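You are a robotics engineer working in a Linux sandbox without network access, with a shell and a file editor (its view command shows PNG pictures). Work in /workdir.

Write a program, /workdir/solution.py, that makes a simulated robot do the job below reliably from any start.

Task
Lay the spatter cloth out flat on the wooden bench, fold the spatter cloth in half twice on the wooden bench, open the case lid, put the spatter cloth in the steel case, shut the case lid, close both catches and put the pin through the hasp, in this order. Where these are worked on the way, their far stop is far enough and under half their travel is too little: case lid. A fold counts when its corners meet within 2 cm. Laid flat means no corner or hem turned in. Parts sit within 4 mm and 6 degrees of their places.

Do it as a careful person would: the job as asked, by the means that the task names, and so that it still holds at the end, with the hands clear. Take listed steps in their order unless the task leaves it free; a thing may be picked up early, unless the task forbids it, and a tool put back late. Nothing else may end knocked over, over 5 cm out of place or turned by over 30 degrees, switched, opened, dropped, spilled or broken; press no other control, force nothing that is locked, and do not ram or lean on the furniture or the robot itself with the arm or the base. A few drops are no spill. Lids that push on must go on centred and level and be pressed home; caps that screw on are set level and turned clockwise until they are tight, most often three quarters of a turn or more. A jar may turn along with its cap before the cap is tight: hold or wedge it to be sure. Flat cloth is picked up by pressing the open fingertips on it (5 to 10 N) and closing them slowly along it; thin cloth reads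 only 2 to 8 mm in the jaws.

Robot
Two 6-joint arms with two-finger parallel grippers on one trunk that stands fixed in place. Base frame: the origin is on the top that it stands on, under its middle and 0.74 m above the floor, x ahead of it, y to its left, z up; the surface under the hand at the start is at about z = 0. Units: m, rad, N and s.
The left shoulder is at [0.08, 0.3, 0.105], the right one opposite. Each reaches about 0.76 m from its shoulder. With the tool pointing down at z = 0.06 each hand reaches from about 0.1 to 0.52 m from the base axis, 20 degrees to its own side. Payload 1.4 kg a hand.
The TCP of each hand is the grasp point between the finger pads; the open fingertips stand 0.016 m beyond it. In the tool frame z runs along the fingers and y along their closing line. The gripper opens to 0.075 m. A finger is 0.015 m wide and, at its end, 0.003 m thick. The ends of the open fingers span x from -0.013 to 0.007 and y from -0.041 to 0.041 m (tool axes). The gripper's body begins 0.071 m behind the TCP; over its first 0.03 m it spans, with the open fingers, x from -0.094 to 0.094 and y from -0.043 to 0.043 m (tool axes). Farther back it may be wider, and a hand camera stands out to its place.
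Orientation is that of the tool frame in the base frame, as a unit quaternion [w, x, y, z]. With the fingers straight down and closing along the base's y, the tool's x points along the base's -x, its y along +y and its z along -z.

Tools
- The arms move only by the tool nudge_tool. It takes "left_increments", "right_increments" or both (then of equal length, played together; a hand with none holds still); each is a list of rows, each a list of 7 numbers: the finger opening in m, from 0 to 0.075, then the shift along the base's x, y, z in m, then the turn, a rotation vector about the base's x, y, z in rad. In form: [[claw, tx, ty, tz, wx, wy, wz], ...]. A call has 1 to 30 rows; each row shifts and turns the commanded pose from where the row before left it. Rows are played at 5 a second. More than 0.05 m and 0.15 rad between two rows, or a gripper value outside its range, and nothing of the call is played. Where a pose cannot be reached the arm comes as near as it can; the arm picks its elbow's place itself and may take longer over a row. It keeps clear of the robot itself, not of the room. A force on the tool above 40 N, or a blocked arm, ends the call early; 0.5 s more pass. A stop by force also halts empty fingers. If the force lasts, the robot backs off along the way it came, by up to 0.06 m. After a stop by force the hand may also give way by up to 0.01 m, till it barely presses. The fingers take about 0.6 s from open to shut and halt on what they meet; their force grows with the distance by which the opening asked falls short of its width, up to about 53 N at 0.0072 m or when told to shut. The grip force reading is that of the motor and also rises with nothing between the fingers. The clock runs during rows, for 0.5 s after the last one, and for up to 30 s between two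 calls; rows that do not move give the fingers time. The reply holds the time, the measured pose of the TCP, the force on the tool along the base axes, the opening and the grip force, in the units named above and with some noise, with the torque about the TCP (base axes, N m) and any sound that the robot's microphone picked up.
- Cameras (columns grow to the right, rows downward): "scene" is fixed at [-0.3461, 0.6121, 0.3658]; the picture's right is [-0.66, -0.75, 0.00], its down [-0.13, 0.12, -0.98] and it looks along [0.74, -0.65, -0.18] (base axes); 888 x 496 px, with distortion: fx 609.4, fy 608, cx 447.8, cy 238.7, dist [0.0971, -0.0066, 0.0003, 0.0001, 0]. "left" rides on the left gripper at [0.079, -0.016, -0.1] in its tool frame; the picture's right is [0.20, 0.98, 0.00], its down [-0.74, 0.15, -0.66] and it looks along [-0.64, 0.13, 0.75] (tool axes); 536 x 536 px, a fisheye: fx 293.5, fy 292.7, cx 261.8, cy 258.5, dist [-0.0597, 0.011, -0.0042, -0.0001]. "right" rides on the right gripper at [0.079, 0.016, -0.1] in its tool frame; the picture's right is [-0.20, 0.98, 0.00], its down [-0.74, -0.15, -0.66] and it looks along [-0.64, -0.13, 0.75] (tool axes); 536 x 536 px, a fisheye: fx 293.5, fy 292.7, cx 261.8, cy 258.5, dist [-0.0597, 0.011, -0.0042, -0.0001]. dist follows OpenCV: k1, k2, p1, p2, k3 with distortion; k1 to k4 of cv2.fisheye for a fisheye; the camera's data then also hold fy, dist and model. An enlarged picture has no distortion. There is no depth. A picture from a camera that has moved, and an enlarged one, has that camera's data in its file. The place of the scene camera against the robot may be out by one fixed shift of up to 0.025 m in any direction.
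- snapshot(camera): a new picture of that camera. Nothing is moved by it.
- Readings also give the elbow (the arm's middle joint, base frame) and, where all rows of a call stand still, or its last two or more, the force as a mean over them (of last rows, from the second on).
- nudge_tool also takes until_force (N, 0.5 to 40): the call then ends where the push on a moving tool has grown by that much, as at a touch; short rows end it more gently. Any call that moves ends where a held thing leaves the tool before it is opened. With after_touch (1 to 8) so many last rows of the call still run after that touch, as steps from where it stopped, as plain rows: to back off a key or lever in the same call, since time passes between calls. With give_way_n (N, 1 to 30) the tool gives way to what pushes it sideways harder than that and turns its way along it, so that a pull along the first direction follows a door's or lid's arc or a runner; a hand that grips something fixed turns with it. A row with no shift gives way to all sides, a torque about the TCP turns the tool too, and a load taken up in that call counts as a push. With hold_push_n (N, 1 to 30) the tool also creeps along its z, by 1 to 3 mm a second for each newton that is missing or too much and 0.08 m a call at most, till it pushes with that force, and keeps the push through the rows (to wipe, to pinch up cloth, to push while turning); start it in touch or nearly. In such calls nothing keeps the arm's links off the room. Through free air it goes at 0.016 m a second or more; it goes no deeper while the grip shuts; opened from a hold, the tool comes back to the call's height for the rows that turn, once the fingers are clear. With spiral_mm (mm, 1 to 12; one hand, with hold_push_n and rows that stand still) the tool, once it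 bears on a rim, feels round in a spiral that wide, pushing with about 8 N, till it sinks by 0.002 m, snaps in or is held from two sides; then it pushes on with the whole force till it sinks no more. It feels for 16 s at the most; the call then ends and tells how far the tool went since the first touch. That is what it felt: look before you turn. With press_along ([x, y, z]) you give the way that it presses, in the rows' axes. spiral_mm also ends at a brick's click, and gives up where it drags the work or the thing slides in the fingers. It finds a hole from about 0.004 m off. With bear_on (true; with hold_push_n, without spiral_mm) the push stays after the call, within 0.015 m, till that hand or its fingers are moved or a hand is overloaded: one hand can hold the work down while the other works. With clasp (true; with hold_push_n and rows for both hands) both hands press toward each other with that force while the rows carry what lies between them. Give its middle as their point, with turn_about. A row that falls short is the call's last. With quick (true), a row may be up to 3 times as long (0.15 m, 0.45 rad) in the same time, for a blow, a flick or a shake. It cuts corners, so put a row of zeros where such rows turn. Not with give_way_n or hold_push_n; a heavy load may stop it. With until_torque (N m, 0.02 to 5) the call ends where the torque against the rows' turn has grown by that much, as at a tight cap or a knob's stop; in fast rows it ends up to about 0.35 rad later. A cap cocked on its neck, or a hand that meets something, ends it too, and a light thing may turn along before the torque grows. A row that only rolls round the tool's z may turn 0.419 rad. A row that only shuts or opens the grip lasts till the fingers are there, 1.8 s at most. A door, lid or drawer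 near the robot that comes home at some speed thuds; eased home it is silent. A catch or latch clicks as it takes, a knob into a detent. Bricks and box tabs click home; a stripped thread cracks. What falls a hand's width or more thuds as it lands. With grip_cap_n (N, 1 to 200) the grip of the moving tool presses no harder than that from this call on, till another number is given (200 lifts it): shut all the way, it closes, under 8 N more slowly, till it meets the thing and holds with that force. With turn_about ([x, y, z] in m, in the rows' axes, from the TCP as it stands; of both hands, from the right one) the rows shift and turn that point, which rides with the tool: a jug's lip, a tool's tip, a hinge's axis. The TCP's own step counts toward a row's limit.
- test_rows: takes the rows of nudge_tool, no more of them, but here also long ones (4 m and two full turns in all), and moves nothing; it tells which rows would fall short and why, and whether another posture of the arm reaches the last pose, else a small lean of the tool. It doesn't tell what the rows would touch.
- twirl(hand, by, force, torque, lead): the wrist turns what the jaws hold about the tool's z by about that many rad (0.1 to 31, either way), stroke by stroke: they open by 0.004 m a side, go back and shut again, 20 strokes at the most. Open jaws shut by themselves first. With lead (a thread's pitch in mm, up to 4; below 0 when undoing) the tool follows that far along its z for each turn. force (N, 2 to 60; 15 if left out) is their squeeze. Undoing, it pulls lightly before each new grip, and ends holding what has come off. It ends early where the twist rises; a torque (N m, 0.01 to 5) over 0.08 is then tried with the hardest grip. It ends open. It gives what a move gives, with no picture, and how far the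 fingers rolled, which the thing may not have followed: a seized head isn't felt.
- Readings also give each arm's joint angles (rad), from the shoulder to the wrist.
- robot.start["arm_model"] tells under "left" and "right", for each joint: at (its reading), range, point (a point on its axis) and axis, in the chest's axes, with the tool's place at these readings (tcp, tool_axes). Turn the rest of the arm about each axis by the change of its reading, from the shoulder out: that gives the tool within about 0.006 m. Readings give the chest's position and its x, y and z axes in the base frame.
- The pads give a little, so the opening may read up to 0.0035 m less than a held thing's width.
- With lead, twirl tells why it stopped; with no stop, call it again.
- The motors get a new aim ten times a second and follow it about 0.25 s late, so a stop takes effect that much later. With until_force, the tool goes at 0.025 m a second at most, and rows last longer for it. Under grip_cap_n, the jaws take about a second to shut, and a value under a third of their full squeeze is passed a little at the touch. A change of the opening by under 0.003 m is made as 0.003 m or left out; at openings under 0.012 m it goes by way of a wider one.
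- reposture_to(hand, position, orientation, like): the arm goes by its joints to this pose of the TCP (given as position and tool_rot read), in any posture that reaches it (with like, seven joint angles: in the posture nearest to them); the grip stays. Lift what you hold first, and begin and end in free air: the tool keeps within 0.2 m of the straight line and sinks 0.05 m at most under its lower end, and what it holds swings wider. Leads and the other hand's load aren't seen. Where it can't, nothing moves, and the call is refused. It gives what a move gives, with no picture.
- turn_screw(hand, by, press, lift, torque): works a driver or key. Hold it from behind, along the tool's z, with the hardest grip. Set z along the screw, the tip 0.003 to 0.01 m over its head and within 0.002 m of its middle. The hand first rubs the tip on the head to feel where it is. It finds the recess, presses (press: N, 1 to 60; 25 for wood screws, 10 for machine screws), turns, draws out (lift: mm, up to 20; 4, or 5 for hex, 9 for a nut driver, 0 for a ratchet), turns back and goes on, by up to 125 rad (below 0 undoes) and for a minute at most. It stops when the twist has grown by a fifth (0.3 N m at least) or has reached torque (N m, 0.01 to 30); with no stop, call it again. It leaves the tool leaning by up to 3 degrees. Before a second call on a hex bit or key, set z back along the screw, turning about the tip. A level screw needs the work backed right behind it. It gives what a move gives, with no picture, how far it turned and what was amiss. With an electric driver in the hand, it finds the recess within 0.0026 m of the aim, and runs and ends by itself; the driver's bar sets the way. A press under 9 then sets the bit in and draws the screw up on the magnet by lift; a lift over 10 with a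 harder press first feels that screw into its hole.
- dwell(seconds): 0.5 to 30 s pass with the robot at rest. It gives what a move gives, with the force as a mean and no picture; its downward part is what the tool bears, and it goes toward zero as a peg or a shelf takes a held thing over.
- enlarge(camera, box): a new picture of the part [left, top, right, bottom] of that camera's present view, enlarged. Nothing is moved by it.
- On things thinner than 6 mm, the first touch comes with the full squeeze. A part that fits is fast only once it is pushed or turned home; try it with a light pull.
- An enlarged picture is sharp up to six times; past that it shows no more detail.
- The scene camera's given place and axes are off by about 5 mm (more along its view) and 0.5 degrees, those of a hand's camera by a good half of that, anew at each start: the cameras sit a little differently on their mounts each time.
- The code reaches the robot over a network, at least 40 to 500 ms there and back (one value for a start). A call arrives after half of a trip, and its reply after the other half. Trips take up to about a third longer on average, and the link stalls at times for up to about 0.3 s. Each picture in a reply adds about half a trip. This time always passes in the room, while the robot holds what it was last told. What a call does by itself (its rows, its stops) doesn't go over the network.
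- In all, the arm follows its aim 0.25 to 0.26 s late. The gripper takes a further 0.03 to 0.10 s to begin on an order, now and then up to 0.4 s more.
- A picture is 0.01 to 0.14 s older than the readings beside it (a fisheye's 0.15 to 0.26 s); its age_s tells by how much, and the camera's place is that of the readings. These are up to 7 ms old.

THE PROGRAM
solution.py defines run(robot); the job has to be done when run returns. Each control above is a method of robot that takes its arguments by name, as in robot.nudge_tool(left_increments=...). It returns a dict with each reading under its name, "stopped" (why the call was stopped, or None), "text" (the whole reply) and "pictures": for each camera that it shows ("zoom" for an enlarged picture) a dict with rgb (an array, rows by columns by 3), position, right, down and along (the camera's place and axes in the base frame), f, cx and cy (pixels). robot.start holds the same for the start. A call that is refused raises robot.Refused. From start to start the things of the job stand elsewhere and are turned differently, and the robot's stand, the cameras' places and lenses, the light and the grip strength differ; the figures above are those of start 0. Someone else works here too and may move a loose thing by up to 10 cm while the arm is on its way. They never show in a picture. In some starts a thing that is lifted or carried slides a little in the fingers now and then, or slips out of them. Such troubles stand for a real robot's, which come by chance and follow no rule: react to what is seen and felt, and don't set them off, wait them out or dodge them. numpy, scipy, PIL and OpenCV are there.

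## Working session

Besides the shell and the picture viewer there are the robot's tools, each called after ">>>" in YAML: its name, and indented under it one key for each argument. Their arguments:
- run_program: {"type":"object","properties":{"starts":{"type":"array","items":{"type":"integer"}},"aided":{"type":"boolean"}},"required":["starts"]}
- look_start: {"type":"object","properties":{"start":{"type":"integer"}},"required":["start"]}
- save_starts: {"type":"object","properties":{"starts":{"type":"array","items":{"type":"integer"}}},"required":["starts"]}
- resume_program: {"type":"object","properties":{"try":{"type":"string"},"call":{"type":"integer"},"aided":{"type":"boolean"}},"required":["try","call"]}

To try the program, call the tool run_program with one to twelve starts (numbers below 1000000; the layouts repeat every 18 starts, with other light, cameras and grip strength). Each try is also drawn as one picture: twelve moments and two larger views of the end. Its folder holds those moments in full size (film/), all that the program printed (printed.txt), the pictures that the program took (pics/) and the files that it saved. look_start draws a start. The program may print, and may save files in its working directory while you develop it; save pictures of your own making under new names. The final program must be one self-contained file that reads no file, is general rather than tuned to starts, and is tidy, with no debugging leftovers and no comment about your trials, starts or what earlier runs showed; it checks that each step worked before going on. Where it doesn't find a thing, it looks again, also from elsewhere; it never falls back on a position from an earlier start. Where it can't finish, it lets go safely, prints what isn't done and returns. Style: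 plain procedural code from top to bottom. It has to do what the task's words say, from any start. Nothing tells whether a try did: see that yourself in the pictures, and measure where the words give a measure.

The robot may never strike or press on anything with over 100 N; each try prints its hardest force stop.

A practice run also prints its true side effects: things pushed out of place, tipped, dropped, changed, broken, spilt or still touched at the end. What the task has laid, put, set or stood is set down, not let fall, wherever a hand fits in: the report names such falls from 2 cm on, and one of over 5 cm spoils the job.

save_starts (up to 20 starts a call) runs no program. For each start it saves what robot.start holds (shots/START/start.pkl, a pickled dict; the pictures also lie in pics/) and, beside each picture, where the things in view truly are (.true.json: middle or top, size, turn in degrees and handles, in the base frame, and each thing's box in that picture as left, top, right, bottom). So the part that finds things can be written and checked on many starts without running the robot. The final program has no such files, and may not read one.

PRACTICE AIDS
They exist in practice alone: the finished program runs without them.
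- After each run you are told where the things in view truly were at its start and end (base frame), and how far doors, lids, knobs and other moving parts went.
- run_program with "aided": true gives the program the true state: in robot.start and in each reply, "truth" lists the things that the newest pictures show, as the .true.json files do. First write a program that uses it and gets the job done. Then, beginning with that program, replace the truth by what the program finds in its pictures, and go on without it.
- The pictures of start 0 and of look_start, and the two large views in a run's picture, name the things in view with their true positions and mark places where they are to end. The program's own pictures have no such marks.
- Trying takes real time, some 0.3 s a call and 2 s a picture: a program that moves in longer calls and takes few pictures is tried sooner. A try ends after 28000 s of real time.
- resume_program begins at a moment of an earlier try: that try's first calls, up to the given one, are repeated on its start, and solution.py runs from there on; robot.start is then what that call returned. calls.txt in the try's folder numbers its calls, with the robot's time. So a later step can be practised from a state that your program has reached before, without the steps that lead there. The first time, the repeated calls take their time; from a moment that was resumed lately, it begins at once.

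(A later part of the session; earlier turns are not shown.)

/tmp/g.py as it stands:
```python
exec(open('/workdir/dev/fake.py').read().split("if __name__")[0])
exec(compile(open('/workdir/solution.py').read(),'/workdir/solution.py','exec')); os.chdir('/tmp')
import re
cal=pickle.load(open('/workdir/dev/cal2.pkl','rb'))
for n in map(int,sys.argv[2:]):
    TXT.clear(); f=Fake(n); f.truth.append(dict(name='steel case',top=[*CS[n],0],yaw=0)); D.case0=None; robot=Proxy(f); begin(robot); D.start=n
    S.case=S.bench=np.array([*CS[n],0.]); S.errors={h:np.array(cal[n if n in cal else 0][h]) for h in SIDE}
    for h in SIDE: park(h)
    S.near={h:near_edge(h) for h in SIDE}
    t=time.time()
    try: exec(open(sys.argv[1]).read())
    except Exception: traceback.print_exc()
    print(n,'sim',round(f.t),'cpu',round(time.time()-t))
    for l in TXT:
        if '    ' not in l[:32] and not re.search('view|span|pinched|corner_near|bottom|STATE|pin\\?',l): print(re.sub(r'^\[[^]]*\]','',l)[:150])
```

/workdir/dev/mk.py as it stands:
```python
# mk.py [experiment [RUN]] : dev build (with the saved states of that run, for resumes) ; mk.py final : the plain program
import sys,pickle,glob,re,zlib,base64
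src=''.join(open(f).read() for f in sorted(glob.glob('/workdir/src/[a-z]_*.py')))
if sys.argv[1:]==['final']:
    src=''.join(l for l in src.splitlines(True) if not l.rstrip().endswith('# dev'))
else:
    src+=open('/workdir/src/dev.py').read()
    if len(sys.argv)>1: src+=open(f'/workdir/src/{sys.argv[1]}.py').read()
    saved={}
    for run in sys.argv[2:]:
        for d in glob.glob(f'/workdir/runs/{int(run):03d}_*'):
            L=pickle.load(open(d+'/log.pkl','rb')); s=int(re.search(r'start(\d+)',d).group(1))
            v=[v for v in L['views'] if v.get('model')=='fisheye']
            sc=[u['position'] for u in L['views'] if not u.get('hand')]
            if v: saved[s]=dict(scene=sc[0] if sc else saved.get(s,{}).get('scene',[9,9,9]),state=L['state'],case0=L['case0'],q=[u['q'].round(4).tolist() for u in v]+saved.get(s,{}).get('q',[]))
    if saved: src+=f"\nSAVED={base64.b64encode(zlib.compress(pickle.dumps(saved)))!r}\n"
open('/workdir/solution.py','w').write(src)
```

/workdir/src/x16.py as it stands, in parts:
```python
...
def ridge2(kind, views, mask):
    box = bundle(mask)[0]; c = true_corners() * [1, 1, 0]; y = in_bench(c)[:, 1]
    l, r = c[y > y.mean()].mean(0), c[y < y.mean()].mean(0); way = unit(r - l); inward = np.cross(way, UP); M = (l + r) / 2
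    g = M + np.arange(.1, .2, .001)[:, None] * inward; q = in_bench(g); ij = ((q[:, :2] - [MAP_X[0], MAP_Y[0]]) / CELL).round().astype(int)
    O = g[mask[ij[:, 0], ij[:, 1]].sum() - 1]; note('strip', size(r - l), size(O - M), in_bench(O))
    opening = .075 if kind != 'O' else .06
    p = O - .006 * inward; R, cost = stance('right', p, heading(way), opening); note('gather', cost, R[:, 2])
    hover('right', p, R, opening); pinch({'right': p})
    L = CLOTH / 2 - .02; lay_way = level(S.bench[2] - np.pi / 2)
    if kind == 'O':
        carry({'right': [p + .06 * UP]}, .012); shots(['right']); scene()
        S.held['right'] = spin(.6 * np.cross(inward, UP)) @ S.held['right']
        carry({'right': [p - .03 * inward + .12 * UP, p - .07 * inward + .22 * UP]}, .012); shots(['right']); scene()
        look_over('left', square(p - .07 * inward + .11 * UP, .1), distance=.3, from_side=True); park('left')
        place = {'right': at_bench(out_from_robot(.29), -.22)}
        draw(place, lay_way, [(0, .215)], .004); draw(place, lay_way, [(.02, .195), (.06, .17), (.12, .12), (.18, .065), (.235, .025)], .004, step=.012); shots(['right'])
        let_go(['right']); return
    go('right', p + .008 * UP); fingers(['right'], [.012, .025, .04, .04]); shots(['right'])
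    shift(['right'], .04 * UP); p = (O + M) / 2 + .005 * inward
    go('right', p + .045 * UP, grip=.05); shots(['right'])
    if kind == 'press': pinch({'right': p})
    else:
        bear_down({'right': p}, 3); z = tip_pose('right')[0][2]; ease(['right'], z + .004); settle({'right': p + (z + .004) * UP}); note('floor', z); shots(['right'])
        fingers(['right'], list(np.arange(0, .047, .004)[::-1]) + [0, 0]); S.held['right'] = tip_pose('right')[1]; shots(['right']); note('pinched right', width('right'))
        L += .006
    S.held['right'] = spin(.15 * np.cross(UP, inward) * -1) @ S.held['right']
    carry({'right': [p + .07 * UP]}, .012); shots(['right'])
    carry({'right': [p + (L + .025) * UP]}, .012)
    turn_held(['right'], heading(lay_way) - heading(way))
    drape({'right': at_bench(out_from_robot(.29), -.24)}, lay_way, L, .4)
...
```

```bash
cd /workdir && cat src/c_move.py
```

```text
# ---------------------------------------------------------------- keeping clear

# The case's frame has x along the hinge and y from the catches to the hinge. The bench's frame is the case's as it
# is first found. In it, these bound the free bench:
LEAFLET_X, TRAY_X, TRAY_Y, FIXTURE_Y = 0.12, -0.025, -0.507, 0.2
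PILE = 0.09  # what lies loose on the bench is no higher


def from_frame(frame, x, y, z):
    return np.stack(np.broadcast_arrays(x, y, z), -1) @ turn(2, frame[2]).T + [frame[0], frame[1], 0]


def to_frame(frame, points):
    return (np.asarray(points, float) - [frame[0], frame[1], 0]) @ turn(2, frame[2])


def at_case(x, y, z=0.0):
    return from_frame(S.case, x, y, z)


def at_bench(x, y, z=0.0):
    return from_frame(S.bench, x, y, z)


def in_bench(points):
    return to_frame(S.bench, points)


def body(hand, q, grip, errors=None):
    """Centres and radii of spheres that cover the arm. The fingers come first and the upper arm last."""
    errors = S.errors[hand] if errors is None else errors
    half = grip / 2
    finger = ((0.002, 0.002, 0.012, 0.004), (-0.002, 0.003, 0, 0.008), (-0.008, 0.004, -0.015, 0.012),
              (-0.012, 0.007, -0.035, 0.016), (-0.006, 0.012, -0.058, 0.015), (-0.04, 0.008, -0.052, 0.02),
              (-0.08, 0.012, -0.06, 0.014))
    gripper = [[x, side * (half + y), z, r] for x, y, z, r in finger for side in (1, -1)]
    gripper += [[x, y, -0.083, 0.017] for x in (-0.078, -0.044, -0.012) for y in (-0.03, 0.03)]
    gripper += [[-0.07, 0, -0.105, 0.03], [-0.044, 0, -0.115, 0.034], [-0.044, 0, -0.15, 0.034],
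                [0.03, -0.008 * SIDE[hand], -0.11, 0.01], [0.085, -0.016 * SIDE[hand], -0.104, 0.02]]
    parts = ([[0, 0, z, 0.038] for z in (0, 0.07, 0.14, 0.2)],
             [[0, 0, 0, 0.05]] + [[-0.06, 0, z, 0.035] for z in (0.05, 0.11, 0.17)],
             [[-0.07, 0, 0, 0.044], [-0.03, 0, -0.04, 0.035], [0, 0, -0.074, 0.045]], gripper)
    centres = [origin[..., None, :] + np.array(part)[:, :3] @ np.swapaxes(R, -1, -2)
               for (origin, R), part in zip(links(hand, q + errors[:6]), parts)]
    radii = np.concatenate([np.array(part)[:, 3] for part in parts[::-1]])
    return np.concatenate(centres[::-1], -2) + errors[6:9], radii


def box_distance(points, low, high):
    gap = np.maximum(np.array(low) - points, points - np.array(high))
    return size(np.maximum(gap, 0)) + np.minimum(gap.max(-1), 0)


def own_clearance(hand, q, grip, other):
    """How far the arm keeps from the robot itself, beyond the room that the robot insists on."""
    centres, radii = body(hand, q, grip, np.zeros(9))
    own = size(centres[..., :-4, None, :] - centres[..., None, -4:-1, :]).min(-1) - radii[-1] - 0.012
    own[..., -4:] = 1
    centres, radii = centres[..., :-4, :], radii[:-4]
    gaps = [own, size(centres[..., :2]) - np.where(centres[..., 2] < 0.12, 0.062, 0.04)]
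    gaps += [box_distance(centres, [0.025, y - 0.1, -1], [0.095, y + 0.1, 0.07]) - 0.017 for y in (-0.3, 0.3)]
    if other is not False:
        other = joints(OTHER[hand]) if other is True else other
        theirs, their_radii = body(OTHER[hand], other, S.grip[OTHER[hand]], np.zeros(9))
        squares = (centres ** 2).sum(-1)[..., None] + (theirs ** 2).sum(-1)[..., None, :]
        apart = np.sqrt(abs(squares - 2 * centres @ np.swapaxes(theirs, -1, -2)))
        gaps.append((apart - their_radii).min(-1) - 0.015)
    return (np.min(gaps, 0) - radii).min(-1)


def case_boxes():
    """The ring, the catches, and the shut case with its handle or the walls and lid of the open one."""
    boxes = [([-0.14, -0.087], [-0.106, -0.063, 0.056]), ([-0.088, -0.14], [0.088, -0.106, 0.06])]
    boxes += [([x - 0.018, -0.168], [x + 0.018, -0.106, 0.042]) for x in (-0.07, 0.07)]
    if not S.lid_open:
        return boxes + [([-0.112, -0.115], [0.112, 0.12, 0.056]), ([-0.052, -0.072], [0.052, -0.058, 0.088])]
    boxes += [([x - 0.003, -0.115], [x + 0.003, 0.115, 0.05]) for x in (-0.109, 0.109)]
    boxes += [([-0.112, y], [0.112, 0.19, z]) for y, z in ((0.106, 0.09), (0.115, 0.16), (0.13, 0.29))]
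    return boxes + [([-0.112, -0.115], [0.112, -0.106, 0.05])]


def clearance(hand, q, grip=OPEN, floor=0.0, case=True, other=True):
    """The arm's least distance from the room. The bench counts as `floor` high, and not for the fingers at 0."""
    centres, radii = body(hand, q, grip)
    local, radii = in_bench(centres[..., :-4, :]), radii[:-4]
    bench = local[..., 2] - floor
    if floor == 0:
        bench[..., :8] = 1
    boxes = [([-1, -2], [TRAY_X, TRAY_Y, 0.012]), ([-1, -2], [TRAY_X, TRAY_Y - 0.02, 0.045]), ([-1, FIXTURE_Y], [1, 2, 0.075])]
    gaps = [bench, 0.866 * (LEAFLET_X - local[..., 0]) + 0.5 * local[..., 2]]
    gaps += [box_distance(local, [*low, -1], high) for low, high in boxes]
    if case:
        local = to_frame(S.case, centres[..., :-4, :])
        gaps += [box_distance(local, [*low, -1], high) for low, high in case_boxes()]
    return np.nan_to_num(np.minimum((np.min(gaps, 0) - radii).min(-1), own_clearance(hand, q, grip, other)), nan=-1.0)


# ---------------------------------------------------------------- moving

def joints(hand):
    return read_joints(S.reply, hand)


def tip_pose(hand):
    p, R = true_tool(hand, joints(hand), S.errors[hand])
    return p + R @ TIP, R


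def joints_at(hand, tip, R):
    return readings_for(hand, tip - R @ TIP, R)


def width(hand):
    return S.reply[hand + "_grip_width"]


def angle_between(A, B):
    return np.arccos(np.clip(((A * B).sum((-1, -2)) - 1) / 2, -1, 1))


def hand_axes(yaw, lean=0.0):
    """Fingers down and closing across the heading `yaw`, their tips leaning forward along it."""
    return turn(2, yaw) @ turn(1, -np.asarray(lean)) @ DOWN


def play(rows, **options):
    """Send rows to the hands. Returns why they were stopped, if they were."""
    for first in range(0, max(map(len, rows.values())), 30):
        part = {hand: np.array(r[first:first + 30], float) for hand, r in rows.items()}
        S.reply = S.robot.nudge_tool(**{hand + "_increments": r.tolist() for hand, r in part.items()}, **options)
        S.grip.update({hand: r[-1, 0] for hand, r in part.items()})
        if S.reply["stopped"]:
            return S.reply["stopped"]
    return None


def follow(paths, step=0.035, grip=None, **options):
    """Run the hands together along finely spaced paths of joint readings, at most `step` a row."""
    poses = {hand: forward(hand, path) for hand, path in paths.items()}
    if any(np.isnan(p).any() for p, _ in poses.values()):
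        raise Failed("a place is out of reach")
    effort = np.max([np.maximum(size(np.diff(p, axis=0)) / step, angle_between(R[1:], R[:-1]) / 0.135)
                     for p, R in poses.values()], 0)
    effort = np.r_[0, np.cumsum(effort + 1e-6)]
    marks = np.linspace(0, effort[-1], int(effort[-1]) + 2)
    rows = {}
    for hand, path in paths.items():
        p, R = forward(hand, np.stack([np.interp(marks, effort, joint) for joint in np.transpose(path)], -1))
        turns = Rotation.from_matrix(R[1:] @ R[:-1].transpose(0, 2, 1)).as_rotvec()
        rows[hand] = np.c_[np.full(len(turns), S.grip[hand] if grip is None else grip), np.diff(p, axis=0), turns]
    return play(rows, **options)


def through(waypoints, pieces=12):
    """A finely spaced path through joint waypoints."""
    return np.concatenate([np.linspace(a, b, pieces, axis=-2) for a, b in zip(waypoints, waypoints[1:])], -2)


def line(hand, tip, R=None):
    """The joint path on which the fingertips go straight to a place."""
    start, R0 = tip_pose(hand)
    share = np.linspace(0, 1, 25)[:, None]
    turning = np.zeros(3) if R is None else Rotation.from_matrix(R @ R0.T).as_rotvec()
    return joints_at(hand, start + share * (tip - start), spin(share * turning) @ R0)


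def go(hand, tip, R=None, **options):
    return follow({hand: line(hand, tip, R)}, **options)


def shift(hands, by, step=0.03, **options):
    """Move the hands by a vector without turning them."""
    count = int(size(np.array(by, float)) / step) + 1
    return play({hand: [[S.grip[hand], *np.divide(by, count), 0, 0, 0]] * count for hand in hands}, **options)


def settle(aims, within=0.0012):
    """Take out what the soft joints leave between the fingertips and their aims."""
    for gain in (1, 0.8, 0.6, 0.5):
        misses = {hand: aim - tip_pose(hand)[0] for hand, aim in aims.items()}
        rows = {hand: [[S.grip[hand], *miss * min(gain, 0.03 / size(miss)), 0, 0, 0]]
                for hand, miss in misses.items() if size(miss) > within}
        if not rows or play(rows):
            return


def fingers(hands, openings, **options):
    return play({hand: [[opening, 0, 0, 0, 0, 0, 0] for opening in openings] for hand in hands}, **options)


def travel(hand, goal, grip=None, floor=PILE):
    """Take the arm through free air to the joint readings `goal`, round what is in the way."""
    start = joints(hand)
    spread = np.linspace(0, 0.7, 240)[:, None] * [1, 1, 1, 1, 0.5, 0.3]
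    vias = np.clip((start + goal) / 2 + spread * S.random.normal(size=spread.shape), JOINT_LOW + 0.06, JOINT_HIGH - 0.06)
    paths = through([start + 0 * vias, vias, goal + 0 * vias], 9)
    tight = np.maximum(0.03 - clearance(hand, paths, floor=floor), 0) + 0.3 * np.maximum(0.05 - joint_room(paths), 0)
    via = vias[np.argmin(size(vias - start) + size(vias - goal) + 1000 * (tight ** 2).sum(1) + 10 * tight.sum(1))]
    if follow({hand: through([start, via, goal], 20)}, step=0.045, grip=grip):
        raise Failed(f"the {hand} arm met something on its way")
    return size(forward(hand, joints(hand))[0] - forward(hand, goal)[0]) < 0.03


def park(hand):
    """Fold the arm back over its own base."""
    travel(hand, np.array([0.1 * SIDE[hand], -0.5, 1.95, 1.2, 0, 0]), grip=OPEN)


# ---------------------------------------------------------------- looking

def arms_in_sight(hand, q):
    """The spheres that can hide something from this hand's camera: its own arm above the wrist, and the other arm."""
    (own, own_radii), (theirs, their_radii) = body(hand, q, OPEN), body(OTHER[hand], joints(OTHER[hand]), OPEN)
    fixed = np.r_[theirs, [arm_base(h) - 0.05 * UP for h in SIDE]]
    fixed = np.broadcast_to(fixed, own.shape[:-2] + fixed.shape)
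    return np.concatenate([own[..., -8:, :], fixed], -2), np.r_[own_radii[-8:], their_radii, 0.05, 0.05] + 0.008


def look(hand, box=None):
    """A picture from a hand's camera, with the camera's true place."""
    if box is None:
        view = S.robot.snapshot(camera=hand)["pictures"][hand]
    else:
        view = S.robot.enlarge(camera=hand, box=[int(b) for b in box])["pictures"]["zoom"]
    view = dict(view, hand=hand, q=joints(hand), grip=width(hand), arms=arms_in_sight(hand, joints(hand)))
    view["eye"], view["axes"] = true_camera(hand, view["q"], S.errors[hand])
    keep_view(view)  # dev
    return view


def viewpoints(hand, target, near, far, count=6000, slants=(0, 1)):
    """Reachable joint readings from which the camera sees the target above the fingers."""
    slant, bearing, roll, distance = S.random.uniform([slants[0], 0, 0, near], [slants[1], 7, 7, far], (count, 4)).T
    camera = turn(2, bearing) @ turn(1, np.pi - slant) @ turn(2, roll)
    eye = target - camera[..., 2] * distance[:, None]
    eye0, axes0 = true_camera(hand, joints(hand), S.errors[hand])
    p0, R0 = true_tool(hand, joints(hand), S.errors[hand])
    R = camera @ turn(0, -0.48) @ axes0.T @ R0
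    q = readings_for(hand, eye + R @ (R0.T @ (p0 - eye0)), R)
    good = joint_room(q) > 0.1
    good[good] = clearance(hand, q[good], floor=PILE) > 0.025
    return q[good]


def behind_arms(eye, directions, centres, radii):
    centres = centres - eye[..., None, :]
    grazing = np.sqrt(np.maximum((centres ** 2).sum(-1) - radii ** 2, 0))
    return (directions @ np.swapaxes(centres, -1, -2) > grazing[..., None, :]).any(-1)


def shows(hand, q, spots):
    """Which spots the camera has in clear sight at joint readings q, and the way from it to each."""
    eye, axes = true_camera(hand, q, S.errors[hand])
    lens = S.robot.start["pictures"][hand]
    ways = spots - eye[..., None, :]
    u, v = np.moveaxis(to_pixels(lens, ways @ axes) - [lens["cx"], lens["cy"]], -1, 0)
    clear = (np.hypot(u, v) < 245) & (v < 0.6 * np.maximum(0, abs(u) - 100) - 55)
    return clear & ~behind_arms(eye, unit(ways), *arms_in_sight(hand, q)), ways


def look_over(hand, spots, views=(), distance=0.35, from_side=False):
    """Take the picture that adds most to what the views so far show of these spots."""
    spots = np.reshape(spots, (-1, 3))
    q = viewpoints(hand, spots.mean(0), 0.6 * distance, 1.5 * distance, 8000, (1.2, 1.7) if from_side else (0, 1))
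    if len(q) == 0:
        raise Failed("there is no view of a place")
    clear, ways = shows(hand, q, spots)
    worth = clear * abs(from_side - unit(ways)[..., 2] ** 2) * np.minimum(distance / size(ways), 1)
    for view in views:
        seen, old_ways = shows(view["hand"], view["q"], spots)
        worth *= np.where(seen, 0.4 * np.minimum(size(unit(ways) - unit(old_ways)) / 0.45, 1), 1)
    travel(hand, q[np.argmax(worth.sum(1) / (1 + 0.04 * size(q - joints(hand))))], grip=OPEN)
    return look(hand)


def square(middle, side, count=5):
    """A level grid of spots about a point."""
    steps = np.linspace(-side / 2, side / 2, count)
    return middle + np.array([[x, y, 0] for x in steps for y in steps])


def rough_case(view):
    """The place (x, y, yaw) of the shut case, if this view shows most of it."""
    mask = case_mask(view)
    if mask is None:
        return None
    points = on_plane(view, outline(mask), CASE_TOP)[:, :2]
    middle, sides, angle = cv2.minAreaRect(points.astype(np.float32) * 1000)
    if min(sides) < 150 or max(sides) > 330:
        return None
    yaws = np.radians(angle) + np.arange(4) * np.pi / 2
    lid = np.stack(np.meshgrid(np.linspace(-0.05, 0.05, 20), np.linspace(-0.09, -0.04, 20), [0.075]), -1)[:, :, 0]
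    dark = view["rgb"][..., 1] < 0.6 * np.median(view["rgb"][mask][:, 1])
    handle = [sample(view, dark, lid @ turn(2, yaw).T + np.r_[middle, 0] / 1000).mean() + np.cos(yaw) for yaw in yaws]
    return np.r_[np.array(middle) / 1000, (yaws[np.argmax(handle)] + np.pi) % (2 * np.pi) - np.pi]


def find_case():
    """Find the case, and from views all round it what the readings of each arm are out by."""
    rest = {hand: joints(hand) for hand in SIDE}
    for hand in SIDE:
        shift([hand], [-0.08, 0, 0.02])
        park(hand)
    for hand, y in (("left", 0.1), ("right", -0.1), ("left", 0.3), ("right", -0.3)):
        case = rough_case(look_over(hand, square([0.35, y, 0], 0.3)))
        if case is not None:
            break
        park(hand)
    else:
        raise Failed("the case was not found")
    S.case, S.bench, views = case, case, []
    for _ in range(2):
        for hand in ("left", "right"):
            park(OTHER[hand])
            q = viewpoints(hand, at_case(0, 0, CASE_TOP), 0.2, 0.45, 12000)
            chosen = [q[0]]
            while len(chosen) < 10:
                chosen.append(q[np.argmax(size((q[:, None] - chosen) * [2, 1.5, 1.5, 1.5, 1, 0.7]).min(1))])
            while chosen:
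                travel(hand, chosen.pop(np.argmin(size(chosen - joints(hand)))))
                views.append(look(hand))
        S.case, S.errors, left_over = fit_errors(views, S.case, rest)
        note("case", S.case, "left over", np.percentile(left_over, [50, 80, 100]) * 293, len(left_over))  # dev
        if np.percentile(left_over, 80) < 0.008:
            S.bench = S.case
            return
    raise Failed("the views of the case do not agree")


def locate_case(hand):
    """Look where the case now stands. True if its outline is that of the shut case."""
    park(OTHER[hand])
    views, rim = [], at_case(*np.meshgrid(*[np.linspace(-CASE_HALF, CASE_HALF, 3)] * 2), CASE_TOP / 2)
    for count in range(1, 5):
        views.append(look_over(hand, rim, views, 0.3))
        lines = [(view["eye"], case_outline(view) @ view["axes"].T) for view in views]
        if count == 1 or sum(len(line) for _, line in lines) < 120:
            continue
        case = S.case
        for scale in (0.04, 0.01, 0.003):
            fit = least_squares(outline_misses, case, x_scale=[0.02, 0.02, 0.05], loss="cauchy", f_scale=scale, args=(lines,))
            case = fit.x
        note("locate", case - S.case, np.percentile(abs(fit.fun), [50, 70, 90]), len(fit.fun), D.truth["steel case"]["centre"], D.truth["steel case"]["yaw"])  # dev
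        if np.percentile(abs(fit.fun), 70) < 0.008:
            S.case = case
            return True
    return False


def begin(robot):
    S.robot, S.reply = robot, robot.start
    S.grip = {hand: OPEN for hand in SIDE}
    S.errors = {hand: 0 * ERROR_SPREAD for hand in SIDE}
    S.random = np.random.default_rng(0)
    S.case = S.bench = np.array([0.36, 0.1, 0.0])
    S.lid_open, S.held, S.pin = False, {}, None
```

```bash
cd /workdir; ls
```

```text
dev
pics
runs
shots
solution.py
src
start0
```

```bash
cd /workdir && sed -i 's/out_from_robot(.29)/out_from_robot(.335)/g' src/x16.py && python3 dev/mk.py x16 28 && cat /tmp/s4.py && timeout 500 python3 /tmp/g.py /tmp/s4.py 7 1 2>&1 | grep -E "carry|gather|ridge1|Error|Trace|release" | cut -c1-200 | tail -50
```

```text
def holds(h): return True
def fakemask(x0,x1,y0,y1):
    m=np.zeros((len(MAP_X),len(MAP_Y)),np.uint8); m[np.ix_((MAP_X>x0)&(MAP_X<x1),(MAP_Y>y0)&(MAP_Y<y1))]=1; return m
x1=min(out_from_robot(.44),.11)
true_corners=lambda:at_bench(np.array([x1-.3,x1,x1,x1-.3]),np.array([-.18,-.18,-.483,-.483]))
print(ridge1()); park('left')
x0=min(out_from_robot(.42),.09)-.205
true_corners=lambda:at_bench(np.array([x0+.15]*4),np.array([-.18,-.18,-.483,-.483]))
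for k in ('light','O'): ridge2(k,[],fakemask(x0,x0+.15,-.483,-.18))
 carry right room 0.1492 clear 0.02433 jump 0.06322 z [0.08,-0.13,-0.99] y [1.0,0.03,0.07]
 carry left room 0.147 clear 0.07832 jump 0.06364 z [0.39,-0.45,-0.8] y [0.92,0.1,0.39]
 carry right room 0.1492 clear 0.09073 jump 0.1062 z [0.13,-0.12,-0.98] y [0.99,0.03,0.13]
 carry left room 0.1494 clear 0.04621 jump 0.03613 z [0.14,-0.35,-0.93] y [0.99,0.08,0.12]
 carry right room 0.1511 clear 0.07126 jump 0.04123 z [-0.0,-0.11,-0.99] y [1.0,0.03,-0.01]
 carry left room 0.1529 clear 0.03648 jump 0.1055 z [0.17,-0.3,-0.94] y [0.99,0.07,0.16]
 carry right room 0.3039 clear 0.03499 jump 0.07803 z [0.16,-0.12,-0.98] y [0.99,0.03,0.16]
 release [0.1923,-0.3341,-0.9227] [0.1487,-0.0993,-0.9839]
 carry left room 0.4069 clear 0.07249 jump 0.03931 z [0.2,-0.33,-0.92] y [0.98,0.07,0.19]
 carry right room 0.3795 clear 0.03499 jump 0.03947 z [0.21,-0.13,-0.97] y [0.98,0.03,0.21]
 gather 0.02278 [-0.1494,0.0,-0.9888]
 carry right room 0.1596 clear 0.03702 jump 0.0793 z [-0.26,0.01,-0.96] y [-0.03,1.0,0.02]
 carry right room 0.1236 clear 0.05402 jump 0.08602 z [0.14,0.06,-0.99] y [-0.03,1.0,0.06]
 carry right room 0.1236 clear 0.05796 jump 0.08629 z [0.04,0.32,-0.95] y [-0.02,0.95,0.32]
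 carry right room 0.1318 clear 0.07822 jump 0.03797 z [-0.11,0.05,-0.99] y [-0.02,1.0,0.05]
 carry right room 0.1349 clear 0.0505 jump 0.05144 z [-0.24,0.31,-0.92] y [-0.03,0.95,0.32]
 release [-0.2633,0.3127,-0.9126]
 carry right room 0.134 clear 0.0505 jump 0.04308 z [-0.04,0.06,-1.0] y [-0.06,1.0,0.06]
 gather 0.02278 [-0.1494,0.0,-0.9888]
 carry right room 0.316 clear 0.01716 jump 0.04412 z [-0.13,-0.02,-0.99] y [-0.02,1.0,-0.01]
 carry right room 0.1153 clear 0.0183 jump 0.08805 z [0.38,0.09,-0.92] y [-0.03,1.0,0.09]
 carry right room 0.1157 clear 0.07113 jump 0.1345 z [0.13,0.59,-0.8] y [0.01,0.8,0.6]
 carry right room 0.1215 clear 0.035 jump 0.0952 z [-0.4,-0.18,-0.9] y [-0.05,0.98,-0.17]
 carry right room 0.1265 clear 0.035 jump 0.06159 z [-0.2,-0.33,-0.92] y [-0.08,0.95,-0.31]
 ridge1 0.07077 [-0.04,-0.196,0.0] [-0.0,-0.15,-0.99] [-0.04,-0.467,0.0] [-0.0,-0.1,-1.0]
 carry left room 0.1459 clear 0.01999 jump 0.06806 z [0.23,-0.28,-0.93] y [0.97,-0.02,0.25]
 carry right room 0.1453 clear 0.026 jump 0.05742 z [0.09,-0.1,-0.99] y [1.0,0.01,0.09]
 carry left room 0.1459 clear 0.05378 jump 0.07284 z [0.42,-0.31,-0.85] y [0.9,-0.01,0.44]
 carry right room 0.1453 clear 0.05378 jump 0.1064 z [0.1,-0.11,-0.99] y [1.0,0.01,0.1]
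 carry left room 0.1471 clear 0.05053 jump 0.03953 z [0.13,-0.22,-0.97] y [0.99,-0.03,0.15]
 carry right room 0.1499 clear 0.05053 jump 0.03985 z [-0.07,-0.1,-0.99] y [1.0,0.01,-0.07]
 carry left room 0.149 clear 0.01986 jump 0.08885 z [0.19,-0.18,-0.97] y [0.98,-0.04,0.2]
 carry right room 0.2448 clear 0.03653 jump 0.08025 z [0.1,-0.09,-0.99] y [0.99,0.01,0.1]
 release [0.1711,-0.1414,-0.9751] [0.1492,-0.104,-0.9833]
 carry left room 0.2812 clear 0.01986 jump 0.04169 z [0.22,-0.2,-0.95] y [0.97,-0.03,0.23]
 carry right room 0.283 clear 0.03653 jump 0.03918 z [0.16,-0.09,-0.98] y [0.99,0.01,0.16]
 gather 0.002824 [0.0,0.0,-1.0]
 carry right room 0.2249 clear 0.04688 jump 0.0835 z [-0.18,-0.01,-0.98] y [-0.02,1.0,-0.01]
 carry right room 0.1302 clear 0.06262 jump 0.07588 z [0.1,0.2,-0.98] y [-0.01,0.98,0.2]
 carry right room 0.1302 clear 0.06374 jump 0.07637 z [0.0,0.31,-0.95] y [0.02,0.95,0.31]
 carry right room 0.135 clear 0.07015 jump 0.02608 z [-0.1,0.07,-0.99] y [-0.01,1.0,0.07]
 carry right room 0.141 clear 0.01761 jump 0.04918 z [-0.16,0.34,-0.93] y [0.0,0.94,0.34]
 release [-0.113,0.3422,-0.9328]
 carry right room 0.1365 clear 0.01761 jump 0.03955 z [-0.02,0.21,-0.98] y [-0.02,0.98,0.21]
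 gather 0.002824 [0.0,0.0,-1.0]
 carry right room 0.3675 clear 0.02747 jump 0.03946 z [-0.03,-0.02,-1.0] y [-0.01,1.0,-0.02]
 carry right room 0.1161 clear 0.03272 jump 0.09379 z [0.3,0.35,-0.89] y [0.01,0.93,0.36]
 carry right room 0.1161 clear 0.07472 jump 0.1707 z [-0.02,0.72,-0.7] y [0.1,0.7,0.71]
 carry right room 0.128 clear 0.01373 jump 0.08822 z [-0.2,0.0,-0.98] y [-0.0,1.0,0.0]
 carry right room 0.127 clear 0.01373 jump 0.0875 z [-0.15,-0.18,-0.97] y [-0.04,0.98,-0.18]
```

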